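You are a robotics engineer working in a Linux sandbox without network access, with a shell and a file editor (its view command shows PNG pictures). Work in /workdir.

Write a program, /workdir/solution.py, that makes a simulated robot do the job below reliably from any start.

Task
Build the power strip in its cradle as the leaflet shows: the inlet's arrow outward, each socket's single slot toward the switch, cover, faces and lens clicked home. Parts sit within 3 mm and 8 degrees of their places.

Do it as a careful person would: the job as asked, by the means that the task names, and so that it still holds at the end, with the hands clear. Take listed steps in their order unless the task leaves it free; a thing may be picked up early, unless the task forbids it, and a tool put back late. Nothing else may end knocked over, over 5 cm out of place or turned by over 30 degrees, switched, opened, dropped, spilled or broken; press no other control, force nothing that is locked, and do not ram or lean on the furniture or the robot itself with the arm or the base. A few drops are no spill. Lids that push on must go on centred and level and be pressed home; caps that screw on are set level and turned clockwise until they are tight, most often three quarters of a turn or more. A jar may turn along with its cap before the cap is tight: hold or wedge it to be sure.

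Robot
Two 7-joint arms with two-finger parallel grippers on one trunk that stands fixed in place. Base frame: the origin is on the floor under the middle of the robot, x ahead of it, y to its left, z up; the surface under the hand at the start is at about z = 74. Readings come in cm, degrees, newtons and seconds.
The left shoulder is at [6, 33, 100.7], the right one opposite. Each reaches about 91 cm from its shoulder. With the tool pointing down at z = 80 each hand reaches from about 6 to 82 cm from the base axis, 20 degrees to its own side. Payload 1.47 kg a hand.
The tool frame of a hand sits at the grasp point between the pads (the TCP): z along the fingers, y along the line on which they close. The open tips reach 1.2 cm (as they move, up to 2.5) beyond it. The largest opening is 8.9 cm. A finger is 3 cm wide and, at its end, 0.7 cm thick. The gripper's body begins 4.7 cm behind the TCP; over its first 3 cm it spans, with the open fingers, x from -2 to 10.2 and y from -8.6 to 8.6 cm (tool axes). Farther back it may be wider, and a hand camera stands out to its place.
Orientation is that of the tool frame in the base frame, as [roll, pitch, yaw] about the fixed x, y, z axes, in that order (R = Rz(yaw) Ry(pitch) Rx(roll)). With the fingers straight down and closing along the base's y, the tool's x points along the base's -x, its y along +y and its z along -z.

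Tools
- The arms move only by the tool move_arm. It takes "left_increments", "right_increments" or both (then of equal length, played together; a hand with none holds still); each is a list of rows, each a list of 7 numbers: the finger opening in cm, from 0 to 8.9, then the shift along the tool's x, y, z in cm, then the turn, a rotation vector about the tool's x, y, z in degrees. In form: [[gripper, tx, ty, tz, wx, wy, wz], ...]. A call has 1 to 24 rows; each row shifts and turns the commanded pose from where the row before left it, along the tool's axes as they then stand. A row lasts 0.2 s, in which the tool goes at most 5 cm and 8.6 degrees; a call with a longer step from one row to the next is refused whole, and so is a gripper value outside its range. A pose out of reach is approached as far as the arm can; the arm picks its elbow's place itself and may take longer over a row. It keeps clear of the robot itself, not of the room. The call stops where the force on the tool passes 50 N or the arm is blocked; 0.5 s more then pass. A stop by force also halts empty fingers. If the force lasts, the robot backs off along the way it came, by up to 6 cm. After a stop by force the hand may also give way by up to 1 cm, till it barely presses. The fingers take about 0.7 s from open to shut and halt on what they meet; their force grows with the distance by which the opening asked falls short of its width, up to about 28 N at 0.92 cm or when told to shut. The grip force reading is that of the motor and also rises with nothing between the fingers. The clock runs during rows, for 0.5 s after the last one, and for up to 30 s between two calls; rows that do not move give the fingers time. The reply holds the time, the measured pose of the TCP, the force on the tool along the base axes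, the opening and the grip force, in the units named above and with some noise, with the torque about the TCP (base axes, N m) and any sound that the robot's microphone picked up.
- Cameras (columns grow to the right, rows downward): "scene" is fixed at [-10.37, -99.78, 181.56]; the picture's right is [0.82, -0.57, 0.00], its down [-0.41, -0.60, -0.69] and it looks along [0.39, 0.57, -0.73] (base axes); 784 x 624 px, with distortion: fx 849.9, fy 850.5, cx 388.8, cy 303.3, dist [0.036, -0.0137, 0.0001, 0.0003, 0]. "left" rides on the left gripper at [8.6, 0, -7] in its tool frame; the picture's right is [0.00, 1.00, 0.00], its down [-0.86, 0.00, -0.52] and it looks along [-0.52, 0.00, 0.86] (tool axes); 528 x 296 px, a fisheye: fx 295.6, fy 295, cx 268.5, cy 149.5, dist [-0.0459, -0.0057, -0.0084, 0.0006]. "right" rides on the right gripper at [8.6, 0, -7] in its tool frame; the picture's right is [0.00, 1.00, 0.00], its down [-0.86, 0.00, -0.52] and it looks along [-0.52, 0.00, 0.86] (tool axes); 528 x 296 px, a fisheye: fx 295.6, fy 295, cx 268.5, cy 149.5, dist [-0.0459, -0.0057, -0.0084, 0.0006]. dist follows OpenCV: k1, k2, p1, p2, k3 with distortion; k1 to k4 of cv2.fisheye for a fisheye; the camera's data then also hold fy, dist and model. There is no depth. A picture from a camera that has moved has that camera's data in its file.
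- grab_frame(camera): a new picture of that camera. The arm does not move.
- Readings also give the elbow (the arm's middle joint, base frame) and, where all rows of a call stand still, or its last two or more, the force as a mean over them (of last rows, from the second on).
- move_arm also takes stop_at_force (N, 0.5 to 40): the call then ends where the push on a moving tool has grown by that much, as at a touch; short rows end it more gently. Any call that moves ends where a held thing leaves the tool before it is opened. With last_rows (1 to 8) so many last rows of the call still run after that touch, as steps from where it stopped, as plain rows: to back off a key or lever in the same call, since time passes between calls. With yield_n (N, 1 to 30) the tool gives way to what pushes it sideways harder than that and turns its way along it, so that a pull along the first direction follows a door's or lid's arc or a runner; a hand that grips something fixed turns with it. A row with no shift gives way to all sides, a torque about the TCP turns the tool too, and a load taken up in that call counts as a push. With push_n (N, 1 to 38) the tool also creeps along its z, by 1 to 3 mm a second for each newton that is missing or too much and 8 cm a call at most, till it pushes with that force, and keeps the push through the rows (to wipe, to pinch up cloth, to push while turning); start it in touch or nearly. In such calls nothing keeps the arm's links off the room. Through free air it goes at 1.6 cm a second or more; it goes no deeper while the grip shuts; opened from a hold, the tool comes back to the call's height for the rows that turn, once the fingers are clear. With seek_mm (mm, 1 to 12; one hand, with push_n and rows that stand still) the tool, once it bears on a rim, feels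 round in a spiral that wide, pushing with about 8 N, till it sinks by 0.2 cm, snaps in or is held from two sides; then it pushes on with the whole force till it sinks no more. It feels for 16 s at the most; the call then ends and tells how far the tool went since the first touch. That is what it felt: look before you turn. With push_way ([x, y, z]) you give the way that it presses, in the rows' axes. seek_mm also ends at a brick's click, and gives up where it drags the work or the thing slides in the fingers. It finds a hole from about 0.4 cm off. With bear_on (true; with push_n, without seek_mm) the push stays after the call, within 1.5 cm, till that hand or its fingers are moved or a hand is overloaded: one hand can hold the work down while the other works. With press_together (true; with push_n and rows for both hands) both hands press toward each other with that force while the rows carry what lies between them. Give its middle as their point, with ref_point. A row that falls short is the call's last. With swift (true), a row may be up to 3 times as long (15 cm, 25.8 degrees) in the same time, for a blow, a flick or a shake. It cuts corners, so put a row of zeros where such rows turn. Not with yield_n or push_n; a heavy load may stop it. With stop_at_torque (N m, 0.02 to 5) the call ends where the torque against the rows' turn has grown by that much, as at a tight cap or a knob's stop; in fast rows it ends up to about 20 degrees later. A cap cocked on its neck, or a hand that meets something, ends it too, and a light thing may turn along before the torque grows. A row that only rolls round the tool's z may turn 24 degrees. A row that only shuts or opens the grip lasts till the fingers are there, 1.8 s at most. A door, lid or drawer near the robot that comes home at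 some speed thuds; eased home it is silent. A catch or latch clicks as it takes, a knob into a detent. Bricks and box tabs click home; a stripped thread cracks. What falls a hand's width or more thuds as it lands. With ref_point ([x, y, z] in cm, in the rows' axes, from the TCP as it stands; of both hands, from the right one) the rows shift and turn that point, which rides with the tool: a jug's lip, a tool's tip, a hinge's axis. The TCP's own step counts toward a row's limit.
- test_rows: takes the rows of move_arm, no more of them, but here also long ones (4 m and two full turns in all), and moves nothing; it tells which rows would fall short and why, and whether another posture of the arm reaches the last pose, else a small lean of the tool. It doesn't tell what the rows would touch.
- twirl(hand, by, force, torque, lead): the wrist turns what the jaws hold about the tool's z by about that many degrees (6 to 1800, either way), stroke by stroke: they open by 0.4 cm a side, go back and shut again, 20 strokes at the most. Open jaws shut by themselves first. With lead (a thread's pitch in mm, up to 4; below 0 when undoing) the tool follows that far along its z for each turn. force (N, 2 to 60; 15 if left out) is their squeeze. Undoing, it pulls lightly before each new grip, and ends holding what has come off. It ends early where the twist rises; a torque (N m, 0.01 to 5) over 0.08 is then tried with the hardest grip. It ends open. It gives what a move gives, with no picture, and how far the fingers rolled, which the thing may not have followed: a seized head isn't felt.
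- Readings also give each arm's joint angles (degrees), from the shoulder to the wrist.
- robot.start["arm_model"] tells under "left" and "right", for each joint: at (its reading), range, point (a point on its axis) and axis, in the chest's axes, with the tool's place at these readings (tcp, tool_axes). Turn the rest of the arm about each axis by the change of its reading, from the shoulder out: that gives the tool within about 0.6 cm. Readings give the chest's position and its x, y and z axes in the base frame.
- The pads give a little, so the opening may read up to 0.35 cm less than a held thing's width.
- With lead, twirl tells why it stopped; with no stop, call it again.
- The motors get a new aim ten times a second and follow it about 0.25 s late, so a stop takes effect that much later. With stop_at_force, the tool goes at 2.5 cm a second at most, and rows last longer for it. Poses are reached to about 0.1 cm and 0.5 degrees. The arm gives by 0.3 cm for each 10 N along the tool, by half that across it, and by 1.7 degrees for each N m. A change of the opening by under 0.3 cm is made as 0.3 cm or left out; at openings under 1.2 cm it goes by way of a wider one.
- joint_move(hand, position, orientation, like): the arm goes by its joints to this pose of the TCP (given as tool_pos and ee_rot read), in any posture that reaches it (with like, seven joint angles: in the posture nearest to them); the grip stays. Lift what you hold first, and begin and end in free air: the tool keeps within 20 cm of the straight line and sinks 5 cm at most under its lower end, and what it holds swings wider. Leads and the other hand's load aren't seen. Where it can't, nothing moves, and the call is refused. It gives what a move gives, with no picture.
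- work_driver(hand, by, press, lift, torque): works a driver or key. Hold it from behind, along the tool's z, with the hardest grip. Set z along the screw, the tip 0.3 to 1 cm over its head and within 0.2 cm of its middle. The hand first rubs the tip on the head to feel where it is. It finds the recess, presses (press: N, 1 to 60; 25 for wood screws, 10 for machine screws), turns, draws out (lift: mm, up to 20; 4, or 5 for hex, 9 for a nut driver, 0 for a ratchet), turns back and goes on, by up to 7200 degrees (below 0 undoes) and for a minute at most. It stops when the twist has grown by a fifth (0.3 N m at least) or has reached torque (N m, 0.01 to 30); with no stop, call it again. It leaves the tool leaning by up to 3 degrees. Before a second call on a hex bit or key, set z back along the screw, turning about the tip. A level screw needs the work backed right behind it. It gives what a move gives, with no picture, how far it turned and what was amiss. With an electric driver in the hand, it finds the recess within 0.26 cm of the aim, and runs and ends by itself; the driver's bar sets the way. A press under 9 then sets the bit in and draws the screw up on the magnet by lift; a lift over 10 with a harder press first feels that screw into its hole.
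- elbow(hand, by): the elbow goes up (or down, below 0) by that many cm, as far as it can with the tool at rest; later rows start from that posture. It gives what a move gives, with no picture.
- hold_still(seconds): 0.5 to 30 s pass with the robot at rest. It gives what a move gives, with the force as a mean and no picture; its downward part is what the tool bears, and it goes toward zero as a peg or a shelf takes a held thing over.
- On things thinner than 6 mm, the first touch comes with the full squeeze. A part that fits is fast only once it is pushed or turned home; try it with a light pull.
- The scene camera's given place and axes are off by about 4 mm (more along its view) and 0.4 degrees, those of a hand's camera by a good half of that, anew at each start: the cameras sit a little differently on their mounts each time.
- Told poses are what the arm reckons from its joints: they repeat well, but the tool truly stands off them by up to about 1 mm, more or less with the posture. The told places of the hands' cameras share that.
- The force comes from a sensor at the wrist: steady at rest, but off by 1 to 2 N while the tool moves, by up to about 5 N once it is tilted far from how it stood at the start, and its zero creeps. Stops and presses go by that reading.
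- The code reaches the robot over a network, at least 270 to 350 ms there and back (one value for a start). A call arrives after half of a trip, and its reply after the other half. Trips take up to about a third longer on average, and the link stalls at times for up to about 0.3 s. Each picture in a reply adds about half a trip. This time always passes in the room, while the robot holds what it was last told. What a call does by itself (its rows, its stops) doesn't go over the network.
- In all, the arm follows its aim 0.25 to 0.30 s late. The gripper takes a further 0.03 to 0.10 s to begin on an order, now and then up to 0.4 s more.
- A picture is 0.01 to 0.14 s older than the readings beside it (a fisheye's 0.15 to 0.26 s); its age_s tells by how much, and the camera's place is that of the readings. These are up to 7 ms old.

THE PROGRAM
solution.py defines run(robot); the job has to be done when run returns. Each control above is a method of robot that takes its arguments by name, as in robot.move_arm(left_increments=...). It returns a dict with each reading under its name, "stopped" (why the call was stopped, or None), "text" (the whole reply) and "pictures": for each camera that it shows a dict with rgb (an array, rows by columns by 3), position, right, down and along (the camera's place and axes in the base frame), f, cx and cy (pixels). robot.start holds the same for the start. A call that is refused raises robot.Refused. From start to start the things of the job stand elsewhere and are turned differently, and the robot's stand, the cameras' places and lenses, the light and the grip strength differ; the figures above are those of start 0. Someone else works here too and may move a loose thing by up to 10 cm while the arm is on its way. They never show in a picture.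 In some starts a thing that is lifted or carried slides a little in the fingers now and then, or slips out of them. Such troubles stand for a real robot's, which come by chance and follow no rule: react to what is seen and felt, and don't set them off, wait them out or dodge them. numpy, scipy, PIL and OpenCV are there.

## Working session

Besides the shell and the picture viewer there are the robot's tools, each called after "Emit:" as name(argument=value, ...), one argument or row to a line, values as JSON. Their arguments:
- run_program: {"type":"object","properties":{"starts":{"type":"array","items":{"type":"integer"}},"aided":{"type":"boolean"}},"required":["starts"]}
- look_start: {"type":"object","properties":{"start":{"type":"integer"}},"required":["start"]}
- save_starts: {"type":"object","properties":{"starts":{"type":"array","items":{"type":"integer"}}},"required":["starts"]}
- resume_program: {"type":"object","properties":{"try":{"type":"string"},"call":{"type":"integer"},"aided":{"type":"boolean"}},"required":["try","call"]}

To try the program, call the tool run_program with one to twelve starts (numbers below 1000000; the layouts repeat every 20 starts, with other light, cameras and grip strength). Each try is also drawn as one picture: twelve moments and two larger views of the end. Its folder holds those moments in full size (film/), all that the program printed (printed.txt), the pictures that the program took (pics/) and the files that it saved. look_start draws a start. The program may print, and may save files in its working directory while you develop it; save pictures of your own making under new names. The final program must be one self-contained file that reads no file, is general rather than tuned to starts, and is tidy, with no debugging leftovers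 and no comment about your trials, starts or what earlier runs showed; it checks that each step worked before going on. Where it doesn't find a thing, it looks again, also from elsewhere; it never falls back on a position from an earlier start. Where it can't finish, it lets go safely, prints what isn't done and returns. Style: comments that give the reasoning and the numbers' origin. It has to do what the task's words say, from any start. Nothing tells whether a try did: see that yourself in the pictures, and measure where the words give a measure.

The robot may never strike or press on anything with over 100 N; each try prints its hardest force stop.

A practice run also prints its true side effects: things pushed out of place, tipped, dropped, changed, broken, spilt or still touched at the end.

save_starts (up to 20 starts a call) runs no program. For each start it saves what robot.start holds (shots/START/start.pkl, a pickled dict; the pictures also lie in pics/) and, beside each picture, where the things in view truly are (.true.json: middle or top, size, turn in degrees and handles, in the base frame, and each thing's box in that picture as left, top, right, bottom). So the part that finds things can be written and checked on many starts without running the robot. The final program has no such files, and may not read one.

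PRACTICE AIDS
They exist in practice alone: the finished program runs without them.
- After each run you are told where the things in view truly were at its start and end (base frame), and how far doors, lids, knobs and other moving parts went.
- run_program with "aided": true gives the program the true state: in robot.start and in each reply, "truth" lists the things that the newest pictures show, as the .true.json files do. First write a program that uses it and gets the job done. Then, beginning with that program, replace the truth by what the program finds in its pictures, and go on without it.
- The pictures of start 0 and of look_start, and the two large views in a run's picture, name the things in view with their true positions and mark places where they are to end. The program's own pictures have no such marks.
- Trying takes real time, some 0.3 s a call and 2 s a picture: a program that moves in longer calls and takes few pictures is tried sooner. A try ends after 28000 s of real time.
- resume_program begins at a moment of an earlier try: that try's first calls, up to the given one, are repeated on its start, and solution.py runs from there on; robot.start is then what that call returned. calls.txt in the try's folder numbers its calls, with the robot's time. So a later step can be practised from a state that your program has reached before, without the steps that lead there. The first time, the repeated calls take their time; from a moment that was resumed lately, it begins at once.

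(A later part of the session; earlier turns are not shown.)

```bash
cd /workdir && ls -la . src dev runs && cat mk.sh && cat src/a_base.py src/b_vision.py
```

```text
.:
total 108
drwxr-xr-x  9 agent agent  4096 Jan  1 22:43 .
drwxr-xr-x 22 root  root   4096 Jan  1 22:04 ..
drwxr-xr-x  2 agent agent  4096 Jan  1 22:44 __pycache__
drwxr-xr-x  2 agent agent  4096 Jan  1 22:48 dev
-rwxr-xr-x  1 agent agent   297 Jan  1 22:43 mk.sh
drwxr-xr-x  2 agent agent  4096 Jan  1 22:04 pics
drwxr-xr-x  9 agent agent  4096 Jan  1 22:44 runs
drwxr-xr-x 22 agent agent  4096 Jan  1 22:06 shots
-rw-r--r--  1 agent agent 68711 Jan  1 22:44 solution.py
drwxr-xr-x  2 agent agent  4096 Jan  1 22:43 src
drwxr-xr-x  3 agent agent  4096 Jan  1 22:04 start0

dev:
total 108
drwxr-xr-x 2 agent agent 4096 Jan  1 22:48 .
drwxr-xr-x 9 agent agent 4096 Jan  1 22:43 ..
-rw-r--r-- 1 agent agent 1322 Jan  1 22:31 c1.py
-rw-r--r-- 1 agent agent  614 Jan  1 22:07 e1.py
-rw-r--r-- 1 agent agent 1611 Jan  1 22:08 e2.py
-rw-r--r-- 1 agent agent 1384 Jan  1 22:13 e3.py
-rw-r--r-- 1 agent agent 1495 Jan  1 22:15 e4.py
-rw-r--r-- 1 agent agent 2028 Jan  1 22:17 e5.py
-rw-r--r-- 1 agent agent  597 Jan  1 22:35 f1.py
-rw-r--r-- 1 agent agent 2098 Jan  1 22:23 fit1.pkl
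-rw-r--r-- 1 agent agent 1393 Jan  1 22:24 fit2.pkl
-rw-r--r-- 1 agent agent 5360 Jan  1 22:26 fit3.pkl
-rw-r--r-- 1 agent agent 2086 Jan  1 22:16 geo.py
-rw-r--r-- 1 agent agent 2937 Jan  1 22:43 hook.py
-rw-r--r-- 1 agent agent  627 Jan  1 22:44 k1.py
-rw-r--r-- 1 agent agent 2393 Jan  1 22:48 lib.py
-rw-r--r-- 1 agent agent 2445 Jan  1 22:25 m0.py
-rw-r--r-- 1 agent agent 5059 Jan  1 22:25 m1.py
-rw-r--r-- 1 agent agent 2604 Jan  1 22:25 m2.py
-rw-r--r-- 1 agent agent  545 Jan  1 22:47 sh.py
-rw-r--r-- 1 agent agent 1257 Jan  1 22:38 t1.py
-rw-r--r-- 1 agent agent  408 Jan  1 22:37 t2.py
-rw-r--r-- 1 agent agent  535 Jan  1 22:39 t3.py
-rw-r--r-- 1 agent agent 1128 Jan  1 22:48 t4.py
-rw-r--r-- 1 agent agent 3574 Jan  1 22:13 xlib.py

runs:
total 36
drwxr-xr-x 9 agent agent 4096 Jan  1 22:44 .
drwxr-xr-x 9 agent agent 4096 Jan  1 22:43 ..
drwxr-xr-x 4 agent agent 4096 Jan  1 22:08 002_start0
drwxr-xr-x 4 agent agent 4096 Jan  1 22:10 003_start0
drwxr-xr-x 4 agent agent 4096 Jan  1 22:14 004_start0
drwxr-xr-x 4 agent agent 4096 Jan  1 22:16 005_start0
drwxr-xr-x 4 agent agent 4096 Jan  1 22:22 006_start0
drwxr-xr-x 4 agent agent 4096 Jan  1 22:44 007_start0
drwxr-xr-x 4 agent agent 4096 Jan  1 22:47 008_start0

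src:
total 88
drwxr-xr-x 2 agent agent  4096 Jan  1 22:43 .
drwxr-xr-x 9 agent agent  4096 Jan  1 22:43 ..
-rw-r--r-- 1 agent agent  1624 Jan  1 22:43 a_base.py
-rw-r--r-- 1 agent agent 12898 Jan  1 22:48 b_vision.py
-rw-r--r-- 1 agent agent  8624 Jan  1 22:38 c_parts.py
-rw-r--r-- 1 agent agent 11989 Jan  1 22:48 d_find.py
-rw-r--r-- 1 agent agent  7749 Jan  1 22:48 e_arm.py
-rw-r--r-- 1 agent agent  5241 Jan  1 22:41 f_bench.py
-rw-r--r-- 1 agent agent 19256 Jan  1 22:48 g_job.py
#!/bin/bash
# dev build: mk.sh [extra python line]; final build: mk.sh final
cd /workdir
if [ "$1" = final ]; then cat src/*.py | grep -v '  #D$' > solution.py
else (cat src/*.py dev/hook.py; echo "DEV_STEPS=99"; echo "$1") > solution.py; fi
python3 -m py_compile solution.py && wc -l solution.py
import collections
import copy
import functools
import itertools

import cv2
import numpy as np
from scipy.spatial import ConvexHull
from scipy.spatial.transform import Rotation

# --------------------------------------------------------------------------------------------------
# Poses are 4 x 4 matrices; lengths are in cm and angles in degrees.
# --------------------------------------------------------------------------------------------------

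inv = np.linalg.inv
norm = np.linalg.norm


def shift(x=0.0, y=0.0, z=0.0):
    T = np.eye(4)
    T[:3, 3] = x, y, z
    return T


def turn(x=0.0, y=0.0, z=0.0):
    """The pose turned by a rotation vector."""
    T = np.eye(4)
    T[:3, :3] = cv2.Rodrigues(np.radians(np.array([x, y, z], float)))[0]
    return T


def twist(v):
    """Six numbers (shift, rotation vector) as a pose."""
    return shift(*v[:3]) @ turn(*v[3:])


def untwist(T):
    return np.r_[T[:3, 3], Rotation.from_matrix(T[:3, :3]).as_rotvec(degrees=True)]


def apply(T, points):
    return np.asarray(points, float) @ T[:3, :3].T + T[:3, 3]


def wrap(angle):
    return (angle + 180.0) % 360.0 - 180.0


def heading(T):
    """The turn about the vertical, read from the y axis, which a lean of the tool leaves level."""
    return np.degrees(np.arctan2(-T[0, 1], T[1, 1]))


def tool_pose(position, yaw, lean=0.0):
    """Fingers down. At yaw 0 the camera is on the -x side; a lean above 0 lifts it over the tips."""
    return shift(*position) @ turn(z=yaw) @ turn(y=180.0 + lean)


def lean_of(T):
    R = (turn(z=-heading(T)) @ T)[:3, :3]
    return np.degrees(np.arctan2(-R[0, 2], -R[2, 2]))


# --------------------------------------------------------------------------------------------------
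# Seeing: the edges of a known shape are fitted to the edges in the pictures
# --------------------------------------------------------------------------------------------------

def box(sx, sy, z0, z1, x=0.0, y=0.0, bevel=(0, 0, 0, 0), bevel_height=0.0):
    """The corners of a box; bevel draws its top in on the -x, +x, -y and +y side."""
    xs, ys = (x - sx / 2, x + sx / 2), (y - sy / 2, y + sy / 2)
    top = itertools.product((xs[0] + bevel[0], xs[1] - bevel[1]), (ys[0] + bevel[2], ys[1] - bevel[3]), (z1,))
    return np.array(list(itertools.product(xs, ys, (z0, z1 - bevel_height))) + list(top))


def drum(radius, z0, z1, sides=20):
    a = np.arange(sides) * 2 * np.pi / sides
    return np.array([(radius * np.cos(t), radius * np.sin(t), z) for t in a for z in (z0, z1)])


def hidden(planes, eye, points):
    """Which points lie behind or inside one of the convex solids given by their planes (solids, n, 4)."""
    at_points = planes[..., :3] @ points.T.astype(np.float32) + planes[..., 3:]
    rate = (planes[..., :3] @ eye.astype(np.float32) + planes[..., 3])[..., None] - at_points
    cross = -at_points / np.where(np.abs(rate) < 1e-6, 1e-6, rate)
    enter = np.where(rate <= -1e-6, cross, 0).max(1)
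    leave = np.where(rate > -1e-6, cross, 1).min(1)
    return (enter < leave).any(0)


class Shape:
    """Convex solids, and points along their edges and round the polygons printed on their level faces."""

    def __init__(self, solids, prints=(), step=0.15, plain=(), rounding=0.0):
        """Solids numbered in plain only hide things; rounding is the radius of the first solid's edges."""
        self.solids = solids
        corners = np.vstack(solids)
        self.low, self.high = corners.min(0), corners.max(0)
        hulls = [ConvexHull(s) for s in solids]
        faces = [np.unique(h.equations.round(5), axis=0) for h in hulls]
        most = max(map(len, faces))
        planes = np.array([np.vstack([f] + [f[:1]] * (most - len(f))) for f in faces], np.float32)
        self.planes = planes + np.float32([0, 0, 0, 0.012])  # drawn in, so that no edge hides itself
        self.bounds = np.float32([np.c_[np.vstack([np.eye(3), -np.eye(3)]), np.r_[-self.high, self.low]]])
        up = np.array([0, 0, 1.0])
        edges = [(a, b, up, up, -1) for p in prints for a, b in zip(p, np.roll(p, 1, 0))]
        for k, h in enumerate(hulls):
            for i, j in zip(np.repeat(np.arange(len(h.simplices)), 3), h.neighbors.ravel()):
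                n1, n2 = h.equations[i, :3], h.equations[j, :3]
                if i < j and n1 @ n2 < 0.9999 and k not in plain:
                    edges.append((*h.points[np.intersect1d(h.simplices[i], h.simplices[j])], n1, n2, k))
        rows = []
        for number, (a, b, n1, n2, k) in enumerate(edges):
            length = norm(b - a)
            margin = min(0.08, length / 2)  # corners are blurred
            n = int((length - 2 * margin) / step) + 1
            for t in margin + (np.arange(n) + 0.5) / n * (length - 2 * margin):
                rows.append(np.r_[a + (b - a) * t / length, (b - a) / length, n1, n2, k, number])
        rows = np.array(rows).reshape(-1, 14)
        # Where an edge runs in or along another solid there is no line to be seen.
        inside = (planes[..., :3] @ rows[:, :3].T + planes[..., 3:]).max(1) < 0.01
        rows = rows[(inside.sum(0) <= 1) | (rows[:, 12] < 0)]
        self.points, self.tangents, self.side1, self.side2 = np.split(rows[:, :12], 4, axis=1)
        self.edge_number = rows[:, 13].astype(int)
        self.rounding = rounding * (rows[:, 12:13] == 0)
        # The facets of a round thing show only at its outline.
        self.smooth = ((self.side1 * self.side2).sum(1) > 0.9) & (rows[:, 12] >= 0)

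    def visible(self, eye):
        """The edge points seen from eye (in the shape's own frame): their numbers and where they show."""
        sight = eye - self.points
        front1, front2 = (sight * self.side1).sum(1) > 0, (sight * self.side2).sum(1) > 0
        index = np.flatnonzero(np.where(self.smooth, front1 != front2, front1 | front2))
        index = index[~hidden(self.planes, eye, self.points[index])]
        # A rounded edge shows where the sight line grazes it, or else half way round.
        corner = (self.side1 + self.side2)[index]
        graze = np.cross(self.tangents[index], sight[index])
        graze *= np.sign((graze * corner).sum(1, keepdims=True))
        out = np.where((front1 != front2)[index, None], graze, corner)
        out /= norm(out, axis=1, keepdims=True) + 1e-9
        return index, self.points[index] + self.rounding[index] * (out - corner)

    def distance(self, points, enough=2.0):
        """How near the nearest of the points (in the shape's own frame) comes, if nearer than enough."""
        near = points[((points > self.low - enough) & (points < self.high + enough)).all(1)]
        away = (self.planes[..., :3] @ near.T.astype(np.float32) + self.planes[..., 3:]).max(1)
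        return away.min(initial=enough)


def gap(a, pose_a, b, pose_b):
    """The room between two shapes, up to 2 cm; below zero where they cut into each other."""
    T = inv(pose_a) @ pose_b
    return min(a.distance(apply(T, b.points)), b.distance(apply(inv(T), a.points)))


def sample(image, uv):
    """The image's values at pixel places of any shape."""
    flat = uv.reshape(-1, 2).astype(np.float32)
    grid = np.resize(flat, (len(flat) // 256 + 1, 256, 2))
    values = cv2.remap(image, grid, None, cv2.INTER_LINEAR, borderMode=cv2.BORDER_REPLICATE)
    return values.reshape(grid.shape[0] * 256, -1)[:len(flat)].reshape(uv.shape[:-1] + image.shape[2:])


def told_pose(picture):
    T = shift(*picture["position"])
    T[:3, :3] = Rotation.from_matrix(np.array([picture["right"], picture["down"], picture["along"]]).T).as_matrix()
    return T


class View:
    """One picture. arm.lens is the error of the camera's told place, which calibrating finds."""

    def __init__(self, picture, arm):
        self.arm, self.data = arm, picture
        self.rgb = np.asarray(picture["rgb"])[..., :3]
        self.image = cv2.GaussianBlur(self.rgb.astype(np.float32), (0, 0), 0.6)
        self.told = told_pose(picture)
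        self.tool = self.told @ inv(arm.mount)
        self.fingers = finger_shape(round(arm.width, 1))
        self.screens = [(self.fingers, self.tool)]  # what may stand in front of the thing looked at

    @property
    def pose(self):
        return self.told @ twist(self.arm.lens)

    def pixels(self, q):
        """Points in the camera's frame to pixels, by OpenCV's fisheye model."""
        c, k = self.data, self.data["dist"]
        r = np.hypot(q[..., 0], q[..., 1]) + 1e-9
        a = np.minimum(np.arctan2(r, q[..., 2]), 1.35)  # the polynomial turns back beyond that
        b = a * a
        s = a * (1 + b * (k[0] + b * (k[1] + b * (k[2] + b * k[3])))) / r
        return np.stack([q[..., 0] * s * c["f"] + c["cx"], q[..., 1] * s * c["fy"] + c["cy"]], -1)

    def project(self, points):
        return self.pixels(apply(inv(self.pose), points))

    def within(self, uv, margin=4):
        rows, columns = self.rgb.shape[:2]
        return ((uv > margin) & (uv < (columns - 1 - margin, rows - 1 - margin))).all(-1)

    def screened(self, points):
        """Which points (base frame) are behind the screens."""
        behind = np.zeros(len(points), bool)
        eye = self.pose[:3, 3]
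        for shape, pose in self.screens:
            back = inv(pose)
            local, local_eye = apply(back, points), apply(back, eye)
            near = np.flatnonzero(hidden(shape.bounds, local_eye, local) & ~behind)
            behind[near] = hidden(shape.planes, local_eye, local[near])
        return behind

    def slopes(self, uv, normal, reach):
        """How steeply the colour changes along each normal, at every half pixel within reach."""
        steps = np.arange(-2 * int(np.ceil(reach)) - 1, 2 * int(np.ceil(reach)) + 2) / 2
        along = normal[:, ::-1] * (1, -1)
        line = uv[:, None] + steps[None, :, None] * normal[:, None]
        profile = sum(sample(self.image, line + s * along[:, None]) for s in (-1.0, 0.0, 1.0)) / 3
        return steps[1:-1], norm(profile[:, 2:] - profile[:, :-2], axis=-1)

    def edge_offsets(self, uv, normal, reach):
        """How far along each normal the likeliest edge lies (pixels), and its contrast."""
        steps, slope = self.slopes(uv, normal, reach + 1)
        before, peak, after = slope[:, :-2], slope[:, 1:-1], slope[:, 2:]
        merit = np.sqrt(peak) * np.exp(-(steps[1:-1] / reach) ** 2) * ((peak >= before) & (peak > after))
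        best = (np.arange(len(uv)), merit.argmax(1))
        bend = np.minimum(before[best] - 2 * peak[best] + after[best], -1e-6)
        offset = steps[1:-1][best[1]] + np.clip(0.25 * (before[best] - after[best]) / bend, -0.5, 0.5)
        return offset, peak[best] * (merit[best] > 0)

    def best_offsets(self, uv, normal, moves):
        """The same, for points that must move together: moves holds their pixels per standard deviation.

        Thin walls have edges side by side, where the nearest is often the wrong one. So many moves are
        drawn, and more round the best of them.
        """
        ways, sizes, _ = np.linalg.svd(moves, full_matrices=False)
        moves = (ways * sizes)[:, sizes > 0.2 * np.sqrt(len(uv))]
        some = slice(None, None, len(uv) // 250 + 1)
        steps, slope = self.slopes(uv[some], normal[some], min(45.0, 1 + 2.5 * norm(moves, axis=1).max()))
        strength, random = np.sqrt(slope), np.random.default_rng(0)
        tries = np.zeros((1, moves.shape[1]))
        for count, scatter in ((3000, 1.0), (40, 0.25), (30, 0.08)):
            near = np.repeat(tries, count, 0)
            tries = np.vstack([tries, near + scatter * random.standard_normal(near.shape)])
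            index = np.clip(np.rint(2 * (tries @ moves[some].T - steps[0])).astype(int), 0, len(steps) - 1)
            merit = strength[np.arange(len(strength)), index].mean(1) - 0.02 * (tries ** 2).sum(1)
            tries = tries[np.argsort(-merit)[:25]]
        return moves @ tries[0], np.full(len(uv), 99.0)


def seen_edges(view, shape, in_camera):
    """The shape's edge points that the view shows: numbers, places, pixels and normals in the picture."""
    index, local = shape.visible(inv(in_camera)[:3, 3])
    points = apply(in_camera, local)
    uv = view.pixels(points)
    along = view.pixels(points + 0.01 * shape.tangents[index] @ in_camera[:3, :3].T) - uv
    length = norm(along, axis=1)
    keep = view.within(uv) & (length * norm(points, axis=1) > 0.003 * view.data["f"])  # not seen end on
    keep[keep] = ~view.screened(apply(view.pose, points[keep]))
    return index[keep], local[keep], uv[keep], along[keep, ::-1] * (1, -1) / length[keep, None]


def fit_edges(terms, spread):
    """Find the numbers x that lay the shapes' edges on the pictures' edges.

    Each term is (view, shape, function from x to the shape's pose in the camera's frame); spread is how
    far each number is expected from zero. Gives x, its standard error, and for each term the count of
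    edge points in view and of those found within a pixel.
    """
    spread = np.asarray(spread, float)
    x = np.zeros(len(spread))
    for reach in (None, 3, 2, 1.5, 1.5):  # first a search, then the nearest edges within so many pixels
        rows, misses, weights, counts = [np.zeros((0, len(x)))], [[]], [[]], []
        for view, shape, place in terms:
            T = place(x)
            index, local, uv, normal = seen_edges(view, shape, T)
            if len(index) == 0:
                counts.append((0, 0))
                continue
            J = np.zeros((len(index), len(x)))
            for i, dx in enumerate(np.eye(len(x)) * 1e-3):
                moved = place(x + dx)
                if (moved != T).any():
                    J[:, i] = ((view.pixels(apply(moved, local)) - uv) * normal).sum(1) * 1e3
            offset, contrast = view.edge_offsets(uv, normal, reach) if reach else view.best_offsets(uv, normal, J * spread)
            rows.append(J)
            misses.append(offset)
            weights.append(np.clip((contrast - 2.0) / 12.0, 0, 1))  # grain alone gives about 2
            counts.append((len(index), int(((np.abs(offset) < 1.0) & (contrast > 5)).sum())))
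        J, miss, weight = np.vstack(rows), np.concatenate(misses), np.concatenate(weights)
        step = np.zeros(len(x))
        for scale in (0.35 * reach,) * 4 if reach else (100, 8, 4, 2):
            w = weight / (1 + ((miss - J @ step) / scale) ** 2) ** 2
            H = J.T @ (J * w[:, None]) + np.diag(spread ** -2.0)
            step = np.linalg.solve(H, J.T @ (w * miss) - x / spread ** 2)
        x += step
    return x, np.sqrt(np.diag(inv(H))), np.array(counts)
```

```bash
cd /workdir && cat src/c_parts.py src/d_find.py
```

```text
# --------------------------------------------------------------------------------------------------
# The kit. Sizes were taken from hand-camera pictures of the parts. A part's frame has z = 0 at its
# foot and x along the finished strip, with the switch end at -x.
# --------------------------------------------------------------------------------------------------

TABLE, LIGHT, DARK, RED, AMBER, GREEN, TAKEN = 1, 2, 4, 8, 16, 32, 64  # colour classes, as bits
SOCKETS = (-2.6, 2.6, 7.8, 13.0)
INLET_X, SWITCH_X, LAMP_X = -14.2, -10.2, -6.8
RAIL_X, RAIL_Y = 5.11, 1.9
PLATE, FLOOR, RIM = 0.75, 0.3, 1.0  # the cradle's plate; the shell's floor and rim over its foot
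SIDES = (-1, 1)


def walls(sx, sy, thick, z0, z1, x=0.0):
    """Four walls round a pocket of sx by sy."""
    return ([box(thick, sy + 2 * thick, z0, z1, x + s * (sx + thick) / 2) for s in SIDES]
            + [box(sx + 2 * thick, thick, z0, z1, x, s * (sy + thick) / 2) for s in SIDES])


def patch(sx, sy, z, x=0.0, y=0.0, angle=0.0):
    """The corners of a rectangle on a level face."""
    corners = [(u * sx / 2, v * sy / 2, 0) for u, v in ((-1, -1), (1, -1), (1, 1), (-1, 1))]
    return apply(shift(x, y, z) @ turn(z=angle), corners)


class Kind:
    """One sort of thing: its edges, its coloured patches, and how it can be taken.

    It is looked for where its telltale colours show. turns is how many ways round it looks the same.
    A grip is (turn of the hand from closing along the part's y, width between the pads, height of the
    fingertips over its foot, place along its x).
    """

    def __init__(self, name, shape, paint, telltale=None, count=1, turns=2, grips=()):
        self.name, self.shape, self.paint, self.telltale = name, shape, paint, telltale or paint[0][1]
        self.count, self.turns, self.grips = count, turns, grips
        self.length = (shape.high - shape.low).max()
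        self.middle = (shape.high + shape.low) / 2


def cradle_kind():
    plate, mark = box(38.0, 9.2, 0, PLATE), patch(1.17, 0.77, PLATE, -10.0, -4.0)
    guides = [box(0.6, 6.8, PLATE, 1.45, s * 16.35, 0, (0.2 * (s > 0), 0.2 * (s < 0), 0, 0), 0.2) for s in SIDES]
    guides += [box(4.75, 0.55, PLATE, 1.45, s * 13.88, u * 3.125, (0, 0, 0.2 * (u > 0), 0.2 * (u < 0)), 0.2)
               for s in SIDES for u in SIDES]
    shape = Shape([plate] + guides, [mark], step=0.3, rounding=0.08)
    return Kind("cradle", shape, [(plate, LIGHT)] + [(g, DARK | LIGHT) for g in guides] + [(mark, RED)], turns=1)


def shell_kind():
    solids = [box(31.9, 5.5, 0.05, FLOOR)] + walls(31.4, 5.0, 0.3, 0, RIM)
    pockets = [(2.23, 3.04, 0.8, INLET_X), (2.03, 2.63, 1.0, SWITCH_X), (1.03, 2.23, 1.36, LAMP_X)]
    for sx, sy, top, x in pockets + [(3.03, 2.63, 0.7, x) for x in SOCKETS]:
        solids += walls(sx, sy, 0.24, 0.1, top, x)
    for s in SIDES:
        solids += [box(1.22, 0.24, 0.2, 1.7, x, s * 2.38) for x in (-8.6, 5.4)]  # the cover's catches
        solids += [box(0.82, 0.19, 0.2, RIM, x, s * RAIL_Y + u * 0.345) for x in (0.0, 10.4) for u in SIDES]
        solids += [box(0.21, 0.56, 0.2, RIM, RAIL_X + u * 10.26, s * RAIL_Y) for u in SIDES]
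        solids += [box(0.35, 0.35, 0.2, 1.7, u * 15.43, s * 2.34) for u in SIDES]
    return Kind("shell", Shape(solids, step=0.3, plain=[0]), [(box(32.0, 5.6, 0, RIM), LIGHT)], turns=1,
                grips=[(0, 5.6, 0.2, x) for x in (0.0, -2.0, 2.0)])


def cover_kind():
    body = box(32.0, 5.6, 0, 3.04)
    holes = [patch(3.63, 3.21, 3.04, x) for x in SOCKETS]
    holes += [patch(0.92, 0.92, 3.04, LAMP_X), patch(2.19, 2.78, 3.04, SWITCH_X)]
    paint = [(body, LIGHT)] + [(h, TABLE | DARK) for h in holes]
    return Kind("cover", Shape([body], holes, step=0.3, rounding=0.25), paint, turns=1,
                grips=[(0, 5.6, 1.2, x) for x in (0.0, -2.0, 2.0)])


def plain_kind(name, paint, prints=(), rounding=0.0, **more):
    """A thing whose coloured solids are all there is to its shape."""
    solids = [corners for corners, _ in paint if np.ptp(corners[:, 2]) > 0]
    return Kind(name, Shape(solids, prints, step=0.3 if np.ptp(solids[0][:, 0]) > 9 else 0.12, rounding=rounding),
                paint, **more)


METAL = AMBER | DARK | GREEN  # brass mirrors the table from the side
ARROW = np.array([(-0.8, 0, 3.0), (0.66, -0.68, 3.0), (0.66, 0.68, 3.0)])
SLOTS = [patch(0.88, 0.26, 1.5, -0.79)] + [patch(0.88, 0.26, 1.5, 0.5, s * 0.75, -30 * s) for s in SIDES]
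ON_REST = [shift(0, s * RAIL_Y, 0.4) for s in SIDES]

CRADLE, SHELL, COVER = cradle_kind(), shell_kind(), cover_kind()
# A rail is taken beside the shell's catch at its middle, and no deeper than the shell's rim allows.
RAIL = plain_kind("rail", [(box(20.0, 0.4, 0, 1.7), METAL)], telltale=AMBER, count=2,
                  grips=[(0, 0.4, 0.85, x) for x in (-2.2, 2.2, -2.8, 2.8)])
REST = plain_kind("rail rest", [(box(10.0, 5.55, 0, 0.42), METAL)]
                  + [(box(1.2, 5.6, 0.42, 1.08, s * 4.4), METAL) for s in SIDES])
RACK = plain_kind("rails on their rest", REST.paint + [(apply(T, RAIL.paint[0][0]), METAL) for T in ON_REST],
                  telltale=AMBER)
INLET = plain_kind("inlet", [(box(2.2, 3.0, 0, 3.0), DARK), (ARROW, LIGHT)], [ARROW], turns=1,
                   grips=[(90, 2.2, 1.6, 0), (0, 3.0, 1.6, 0)])
SWITCH = plain_kind("switch", [(box(2.0, 2.6, 0, 4.03, 0, 0, (0.2,) * 4, 0.2), DARK), (box(1.5, 2.1, 4.03, 4.4), RED)],
                    telltale=DARK | RED, grips=[(0, 2.6, 2.2, 0), (90, 2.0, 2.4, 0)])
RESISTOR = plain_kind("resistor", [(drum(0.5, -1.05, 1.05)[:, [0, 2, 1]] + (0, 0, 0.5), RED)],
                      grips=[(90, 1.0, 0.2, 0)])
BLOCK = plain_kind("contact block", [(box(3.0, 2.6, 0, 1.7), DARK | AMBER)]
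                   + [(w, DARK) for w in walls(1.7, 2.2, 0.2, 1.7, 2.07)], telltale=DARK, count=4,
                   grips=[(90, 3.0, 0.8, 0)])
SHUTTER = plain_kind("shutter", [(box(1.42, 2.02, 0, 1.2, 0, 0, (0.15,) * 4, 0.15), AMBER)], count=4,
                     grips=[(0, 2.0, 0.55, 0), (90, 1.4, 0.55, 0)])
FACE = plain_kind("socket face", [(box(4.4, 4.2, 0.72, 1.47), LIGHT), (box(3.5, 3.1, 0, 0.72), LIGHT | DARK)], SLOTS,
                  rounding=0.1, count=4, turns=1, grips=[(0, 4.2, 0.87, 0)])
LENS = plain_kind("lens", [(drum(0.755, 0.64, 1.44), GREEN), (drum(0.41, 0, 0.64), GREEN | DARK)], turns=12,
                  grips=[(a, 1.5, 0.8, 0) for a in range(0, 180, 30)])
LONG_KINDS = (CRADLE, SHELL, COVER, RACK, RAIL)
SMALL_KINDS = (INLET, SWITCH, RESISTOR, BLOCK, SHUTTER, FACE, LENS)


class Thing:
    def __init__(self, kind, pose, seen_from=0.0):
        self.kind, self.pose = kind, pose
        self.seen_from = seen_from  # how far off the camera was that told what and where it is
        self.loose = kind is not CRADLE

    @property
    def middle(self):
        return apply(self.pose, self.kind.middle)

    def moved(self, x):
        """Its pose after a shift and a turn about its middle (six numbers, base axes)."""
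        return shift(*self.middle) @ twist(x) @ shift(*-self.middle) @ self.pose


# --------------------------------------------------------------------------------------------------
# The hand, in the tool's frame. Sizes are the task's, filled in from the other hand's pictures.
# --------------------------------------------------------------------------------------------------

def tip_reach(width):
    """How far the tips stand beyond the TCP: they swing on 5.47 cm links (found by touch)."""
    return 2.54 - 5.47 + np.sqrt(5.47 ** 2 - (width / 2 - 0.95) ** 2)


def finger_solids(width, more=0.0):
    """Pad, rib and links of both fingers, all grown by more."""
    tip, solids = tip_reach(width), []
    for s in SIDES:
        def slab(wide, inner, outer, z):
            return [(x * (wide + more), s * (width / 2 + y), tip + z + more)
                    for x in SIDES for y in (inner - more, outer + more)]
        solids += [slab(1.5, 0, 0.68, 0) + slab(1.5, 0, 0.68, -4.5),
                   slab(1.2, 0.6, 1.3, -1.0) + slab(1.2, 0.6, 1.3, -4.5),
                   slab(1.9, 0.1, 1.6, -3.9) + slab(1.9, -0.3, 5.2 - 0.12 * width, -6.6)]
    return [np.array(s) for s in solids]


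@functools.lru_cache(None)
def finger_shape(width):
    """What the fingers hide from the camera, with a margin for its blur and its mounting."""
    return Shape(finger_solids(width, 0.15), step=0.5)


@functools.lru_cache(None)
def hand_shape(width):
    body = [box(4.0, 17.2, -9.0, -5.2), box(7.2, 11.2, -14.0, -4.7), box(3.0, 6.0, -14.0, -9.0, -5.0),
            box(7.0, 5.0, -11.0, -5.2, 6.8), box(10.0, 10.0, -30.0, -14.0)]
    return Shape(finger_solids(width) + body, step=0.4)


# --------------------------------------------------------------------------------------------------
# Finding things: their coloured outlines are tried on a picture that is laid out on the table top
# --------------------------------------------------------------------------------------------------

def colour_classes(image):
    """One class for each pixel. The blue table top serves as the grey card for the colour cast."""
    blue = image[(image[..., 2] > 1.5 * image[..., 0]) & (image[..., 2] > 50)]
    if len(blue) > 3000:
        image = image * (np.float32([57, 92, 129]) / np.median(blue, 0))
    r, g, b = image.transpose(2, 0, 1)
    tests = [(b > 1.5 * r) & (b > 1.15 * g) & (b > 62), (r > 1.85 * g) & (r > 70), (g > 1.4 * r) & (g > 1.15 * b),
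             (r > 1.45 * b) & (g > 1.15 * b), image.max(2) < 88]
    labels = np.select(tests, [TABLE, RED, GREEN, AMBER, DARK], LIGHT).astype(np.uint8)
    fringe = (labels == LIGHT) & grown(labels == TABLE, 2)  # a strong colour blurred into the blue looks grey
    for colour in (RED, GREEN, AMBER):
        labels[fringe & grown(labels == colour, 1)] = colour
    return labels


def grown(mask, pixels):
    size = 2 * int(round(pixels)) + 1
    return cv2.dilate(mask.astype(np.uint8), cv2.getStructuringElement(cv2.MORPH_ELLIPSE, (size, size))) > 0


Match = collections.namedtuple("Match", "gain share table in_view free thing")


class TopView:
    """A view's colour classes as a camera in its place would see them looking straight down.

    Columns go along the base's x, rows along its y; 0 stands for what the picture does not show.
    """
    HALF, FOCAL = 330, 220.0  # pixels; sight lines flatter than 34 degrees are left out

    def __init__(self, view, level):
        self.view, self.level, self.eye = view, level, view.pose[:3, 3]
        self.scale = self.FOCAL / (self.eye[2] - level)  # pixels to the cm on the table
        labels = colour_classes(view.image)
        for solid in view.fingers.solids:
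            corners = view.project(apply(view.tool, solid)).astype(np.int32)
            cv2.fillConvexPoly(labels, cv2.convexHull(corners), 0)
        labels[grown(labels == 0, 4)] = 0
        grid = np.dstack(np.meshgrid(*[np.arange(2 * self.HALF)] * 2))
        uv = view.project(self.on_table(grid)).astype(np.float32)
        self.labels = cv2.remap(labels, uv, None, cv2.INTER_NEAREST)
        self.inside = np.zeros(self.labels.shape, np.uint8)
        top = cv2.morphologyEx((self.labels == TABLE).astype(np.uint8), cv2.MORPH_OPEN, np.ones((5, 5)))
        if top.any():
            cv2.fillConvexPoly(self.inside, cv2.convexHull(cv2.findNonZero(top)), 1)

    def on_table(self, pixels):
        xy = (np.asarray(pixels) - self.HALF) / self.scale + self.eye[:2]
        return np.concatenate([xy, np.full_like(xy[..., :1], self.level)], -1)

    def cast(self, points):
        d = points - self.eye
        return d[..., :2] / np.maximum(-d[..., 2:], 1.0) * self.FOCAL + self.HALF

    def paint(self, thing, step=1, margin=0):
        """The thing's colours as they should show, at every step-th pixel, and where that patch begins."""
        solids = [apply(thing.pose, corners) for corners, _ in thing.kind.paint]
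        shadows = [self.cast(s) for s in solids]
        low = np.floor(np.vstack(shadows).min(0)).astype(int) - margin * step
        size = ((np.vstack(shadows).max(0) - low) // step).astype(int) + margin + 2
        fine = np.zeros(3 * size[::-1], np.uint8)
        eye = apply(inv(thing.pose), self.eye)
        for n, ((corners, colour), shadow) in enumerate(zip(thing.kind.paint, shadows)):
            behind = n > 0 and hidden(thing.kind.shape.planes[:1], eye, corners.mean(0)[None])[0]
            layer = np.zeros_like(fine)
            cv2.fillConvexPoly(layer, cv2.convexHull(((shadow - low) * 48 / step + 16).astype(np.int32)), 1, shift=4)
            fine[(layer > 0) & ((fine == 0) | (not behind))] = colour
        return fine[1::3, 1::3], low

    def window(self, low, size, step=1):
        T = np.float32([[step, 0, low[0]], [0, step, low[1]]])
        return cv2.warpAffine(self.labels, T, tuple(map(int, size)), flags=cv2.INTER_NEAREST | cv2.WARP_INVERSE_MAP)

    def covers(self, thing):
        return norm(thing.middle - self.eye) < 2.2 * (self.eye[2] - self.level) + thing.kind.length / 2

    def take(self, thing):
        """Mark the thing's pixels as accounted for."""
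        if self.covers(thing):
            patch, low = self.paint(thing, margin=8)
            rows, columns = np.nonzero(grown(patch > 0, min(8, 1 + 0.25 * self.scale)))
            rows, columns = (np.clip(a, 0, 2 * self.HALF - 1) for a in (rows + low[1], columns + low[0]))
            self.labels[rows, columns] = np.where(self.labels[rows, columns] > TABLE, TAKEN, self.labels[rows, columns])

    def match(self, thing, radius=0.0, detail=6.0):
        """Slide the thing by up to radius to where its colours fit best, at about detail pixels to the cm.

        gain is the cm2 of the right colour less those of a wrong one, and share that as a part of its
        outline. in_view is the part of it that the picture covers; table is the part of that, and free the
        part of its rim, where the table shows.
        """
        step = max(1, int(round(self.scale / detail)))
        rim = 1 + int(0.4 * self.scale / step + thing.kind.length / 25)
        patch, low = self.paint(thing, step, rim + 3)
        slack = int(np.ceil(radius * self.scale / step))
        seen = self.window(low - slack * step, np.array(patch.shape[::-1]) + 2 * slack, step)
        known = (seen > 0) & (seen != TAKEN)

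        def tally(values, mask):
            return cv2.matchTemplate(values.astype(np.float32), mask.astype(np.float32), cv2.TM_CCORR)

        # Colour that goes on past the outline counts against the thing; its marks count double.
        ring, main = grown(patch > 0, rim) & (patch == 0), thing.kind.paint[0][1]
        gain = -0.5 * tally(known & (seen != TABLE), ring)
        for colour in {colour for _, colour in thing.kind.paint}:
            gain += tally(known * np.where(seen & colour > 0, 1, -1), patch == colour) * (1 if colour & (main | TABLE) else 2)
        row, column = np.unravel_index(gain.argmax(), gain.shape)
        there = seen[row:row + patch.shape[0], column:column + patch.shape[1]]
        per_cm = self.FOCAL / (self.eye[2] - thing.middle[2]) / step
        pose = shift((column - slack) / per_cm, (row - slack) / per_cm) @ thing.pose
        area = max(((patch > 0) & (there != TAKEN)).sum(), 0.5 * (patch > 0).sum(), 1)
        beyond = there[grown(patch > 0, rim + 2) & ~ring & (patch == 0)]
        body = there[(patch > 0) & (patch & TABLE == 0)]
        return Match(gain[row, column] / per_cm ** 2, gain[row, column] / area,
                     (body == TABLE).sum() / max((body > 0).sum(), 1), (there[(patch > 0) | ring] > 0).mean(),
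                     np.isin(beyond[beyond > 0], (TABLE, TAKEN)).sum() / max((beyond > 0).sum(), 1),
                     Thing(thing.kind, pose, norm(thing.middle - self.eye)))

    def best_match(self, kind, pixel, radius, lie=np.eye(4)):
        """The best of all turns of a thing of that kind near the pixel: coarsely first, then finely."""
        long = kind.length > 9
        middle = apply(lie, kind.middle)
        spot = self.on_table(pixel)
        spot += (self.eye - spot) * middle[2] / (self.eye[2] - self.level)
        thing = Thing(kind, shift(spot[0], spot[1], self.level) @ shift(-middle[0], -middle[1]) @ lie)
        pitch = 6.0 if long else 20.0
        rounds = [(np.arange(0, 180, pitch), radius, 1.7 if long else 4.0), ((0, 180), 7.0 if long else 0.6, 4.0),
                  (np.arange(-2, 3) * pitch / 3, 0.6, 4.0 if long else 7.0)]
        for turns, slide, detail in rounds:
            turned = [Thing(kind, thing.moved([0, 0, 0, 0, 0, a])) for a in turns]
            best = max((self.match(t, slide, detail) for t in turned), key=lambda m: m.gain)
            thing = best.thing
            if best.share < 0.2 or best.free < 0.3:
                break
        return best

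    def seeds(self, kinds):
        """Places on the table where a colour is not accounted for, with the kinds that could be there."""
        found = []
        for colour in (LIGHT, DARK, AMBER, RED, GREEN):
            blobs = cv2.morphologyEx(((self.labels == colour) & (self.inside > 0)).astype(np.uint8),
                                     cv2.MORPH_OPEN, np.ones((2, 2)))
            count, number, stats, _ = cv2.connectedComponentsWithStats(blobs)
            areas = stats[:, cv2.CC_STAT_AREA] / self.scale ** 2
            for n in np.flatnonzero(areas[1:] > 0.7) + 1:
                pixels = np.argwhere(number == n)[:, ::-1]
                fits = [k for k in kinds if k.telltale & colour and (areas[n] > 4 if k.length > 9 else areas[n] < 70)]
                for group, cell in (([k for k in fits if k.length > 9], 14.0), ([k for k in fits if k.length < 9], 6.0)):
                    # A large patch may be several things that touch, so it is tried piece by piece.
                    pieces = np.ceil((np.ptp(pixels, axis=0) + 1) / (cell * self.scale))
                    index = ((pixels - pixels.min(0)) * pieces // (np.ptp(pixels, axis=0) + 1)) @ (1, 100)
                    for i in np.unique(index) if group else ():
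                        found.append((areas[n] + 1e4 * (cell > 9), colour, pixels[index == i], group))
        return [f[1:] for f in sorted(found, key=lambda f: -f[0])]

    def find(self, kinds):
        """The things of these kinds that lie wholly in view and are not yet accounted for."""
        things = []
        for colour, pixels, group in self.seeds(kinds):
            pixels = pixels[self.labels[pixels[:, 1], pixels[:, 0]] == colour]
            if len(pixels) < 0.7 * self.scale ** 2:
                continue
            matches = [self.best_match(k, pixels.mean(0), 9.0 if k.length > 9 else 2.5) for k in group]
            best = max(matches, key=lambda m: m.gain * (m.share > 0.3 and m.free > 0.3))
            share, in_view = (0.6, 0.92) if best.thing.kind.length > 9 else (0.5, 0.98)
            if best.share > share and best.in_view > in_view and best.free > 0.55:
                thing = sharpened(best.thing, self.view)
                if shows(self.view, thing):
                    things.append(thing)
                    self.take(thing)
        return things


def fit_thing(thing, views, slack=0.35, tilt=False):
    """The thing moved by about slack at its ends so that its edges lie on the pictures' edges."""
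    angle = min(8.0, np.degrees(1.4 * slack / thing.kind.length))
    spread = [slack, slack, 1e-4] + [angle if tilt else 1e-4] * 2 + [angle]
    terms = [(v, thing.kind.shape, lambda x, back=inv(v.pose): back @ thing.moved(x)) for v in views]
    return Thing(thing.kind, thing.moved(fit_edges(terms, spread)[0]), thing.seen_from)


def edge_support(view, thing):
    """For each of the thing's edge points in view: 1 where a clear edge runs through it, down to 0."""
    _, _, uv, normal = seen_edges(view, thing.kind.shape, inv(view.pose) @ thing.pose)
    if len(uv) == 0:
        return np.zeros(0)
    offset, contrast = view.edge_offsets(uv, normal, 2)
    return np.clip((contrast - 2) / 10, 0, 1) * np.exp(-offset ** 2)


def shows(view, thing):
    """Whether the picture has the thing's edges: a true fit scores 0.5 to 0.9, a false one under 0.3."""
    support = edge_support(view, thing)
    return len(support) > 12 and support.mean() > 0.38


def sharpened(thing, view):
    """Outlines hardly tell quarter or half turns apart, but pockets, holes, slots and the arrow do."""
    turns = (0, 180) if thing.kind.length > 9 else (0, 180, 90, 270)
    tries = [fit_thing(Thing(thing.kind, thing.moved([0, 0, 0, 0, 0, a]), thing.seen_from), [view])
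             for a in turns if a < 360 / thing.kind.turns]
    return max(tries, key=lambda t: (edge_support(view, t) - 0.3).sum())
```

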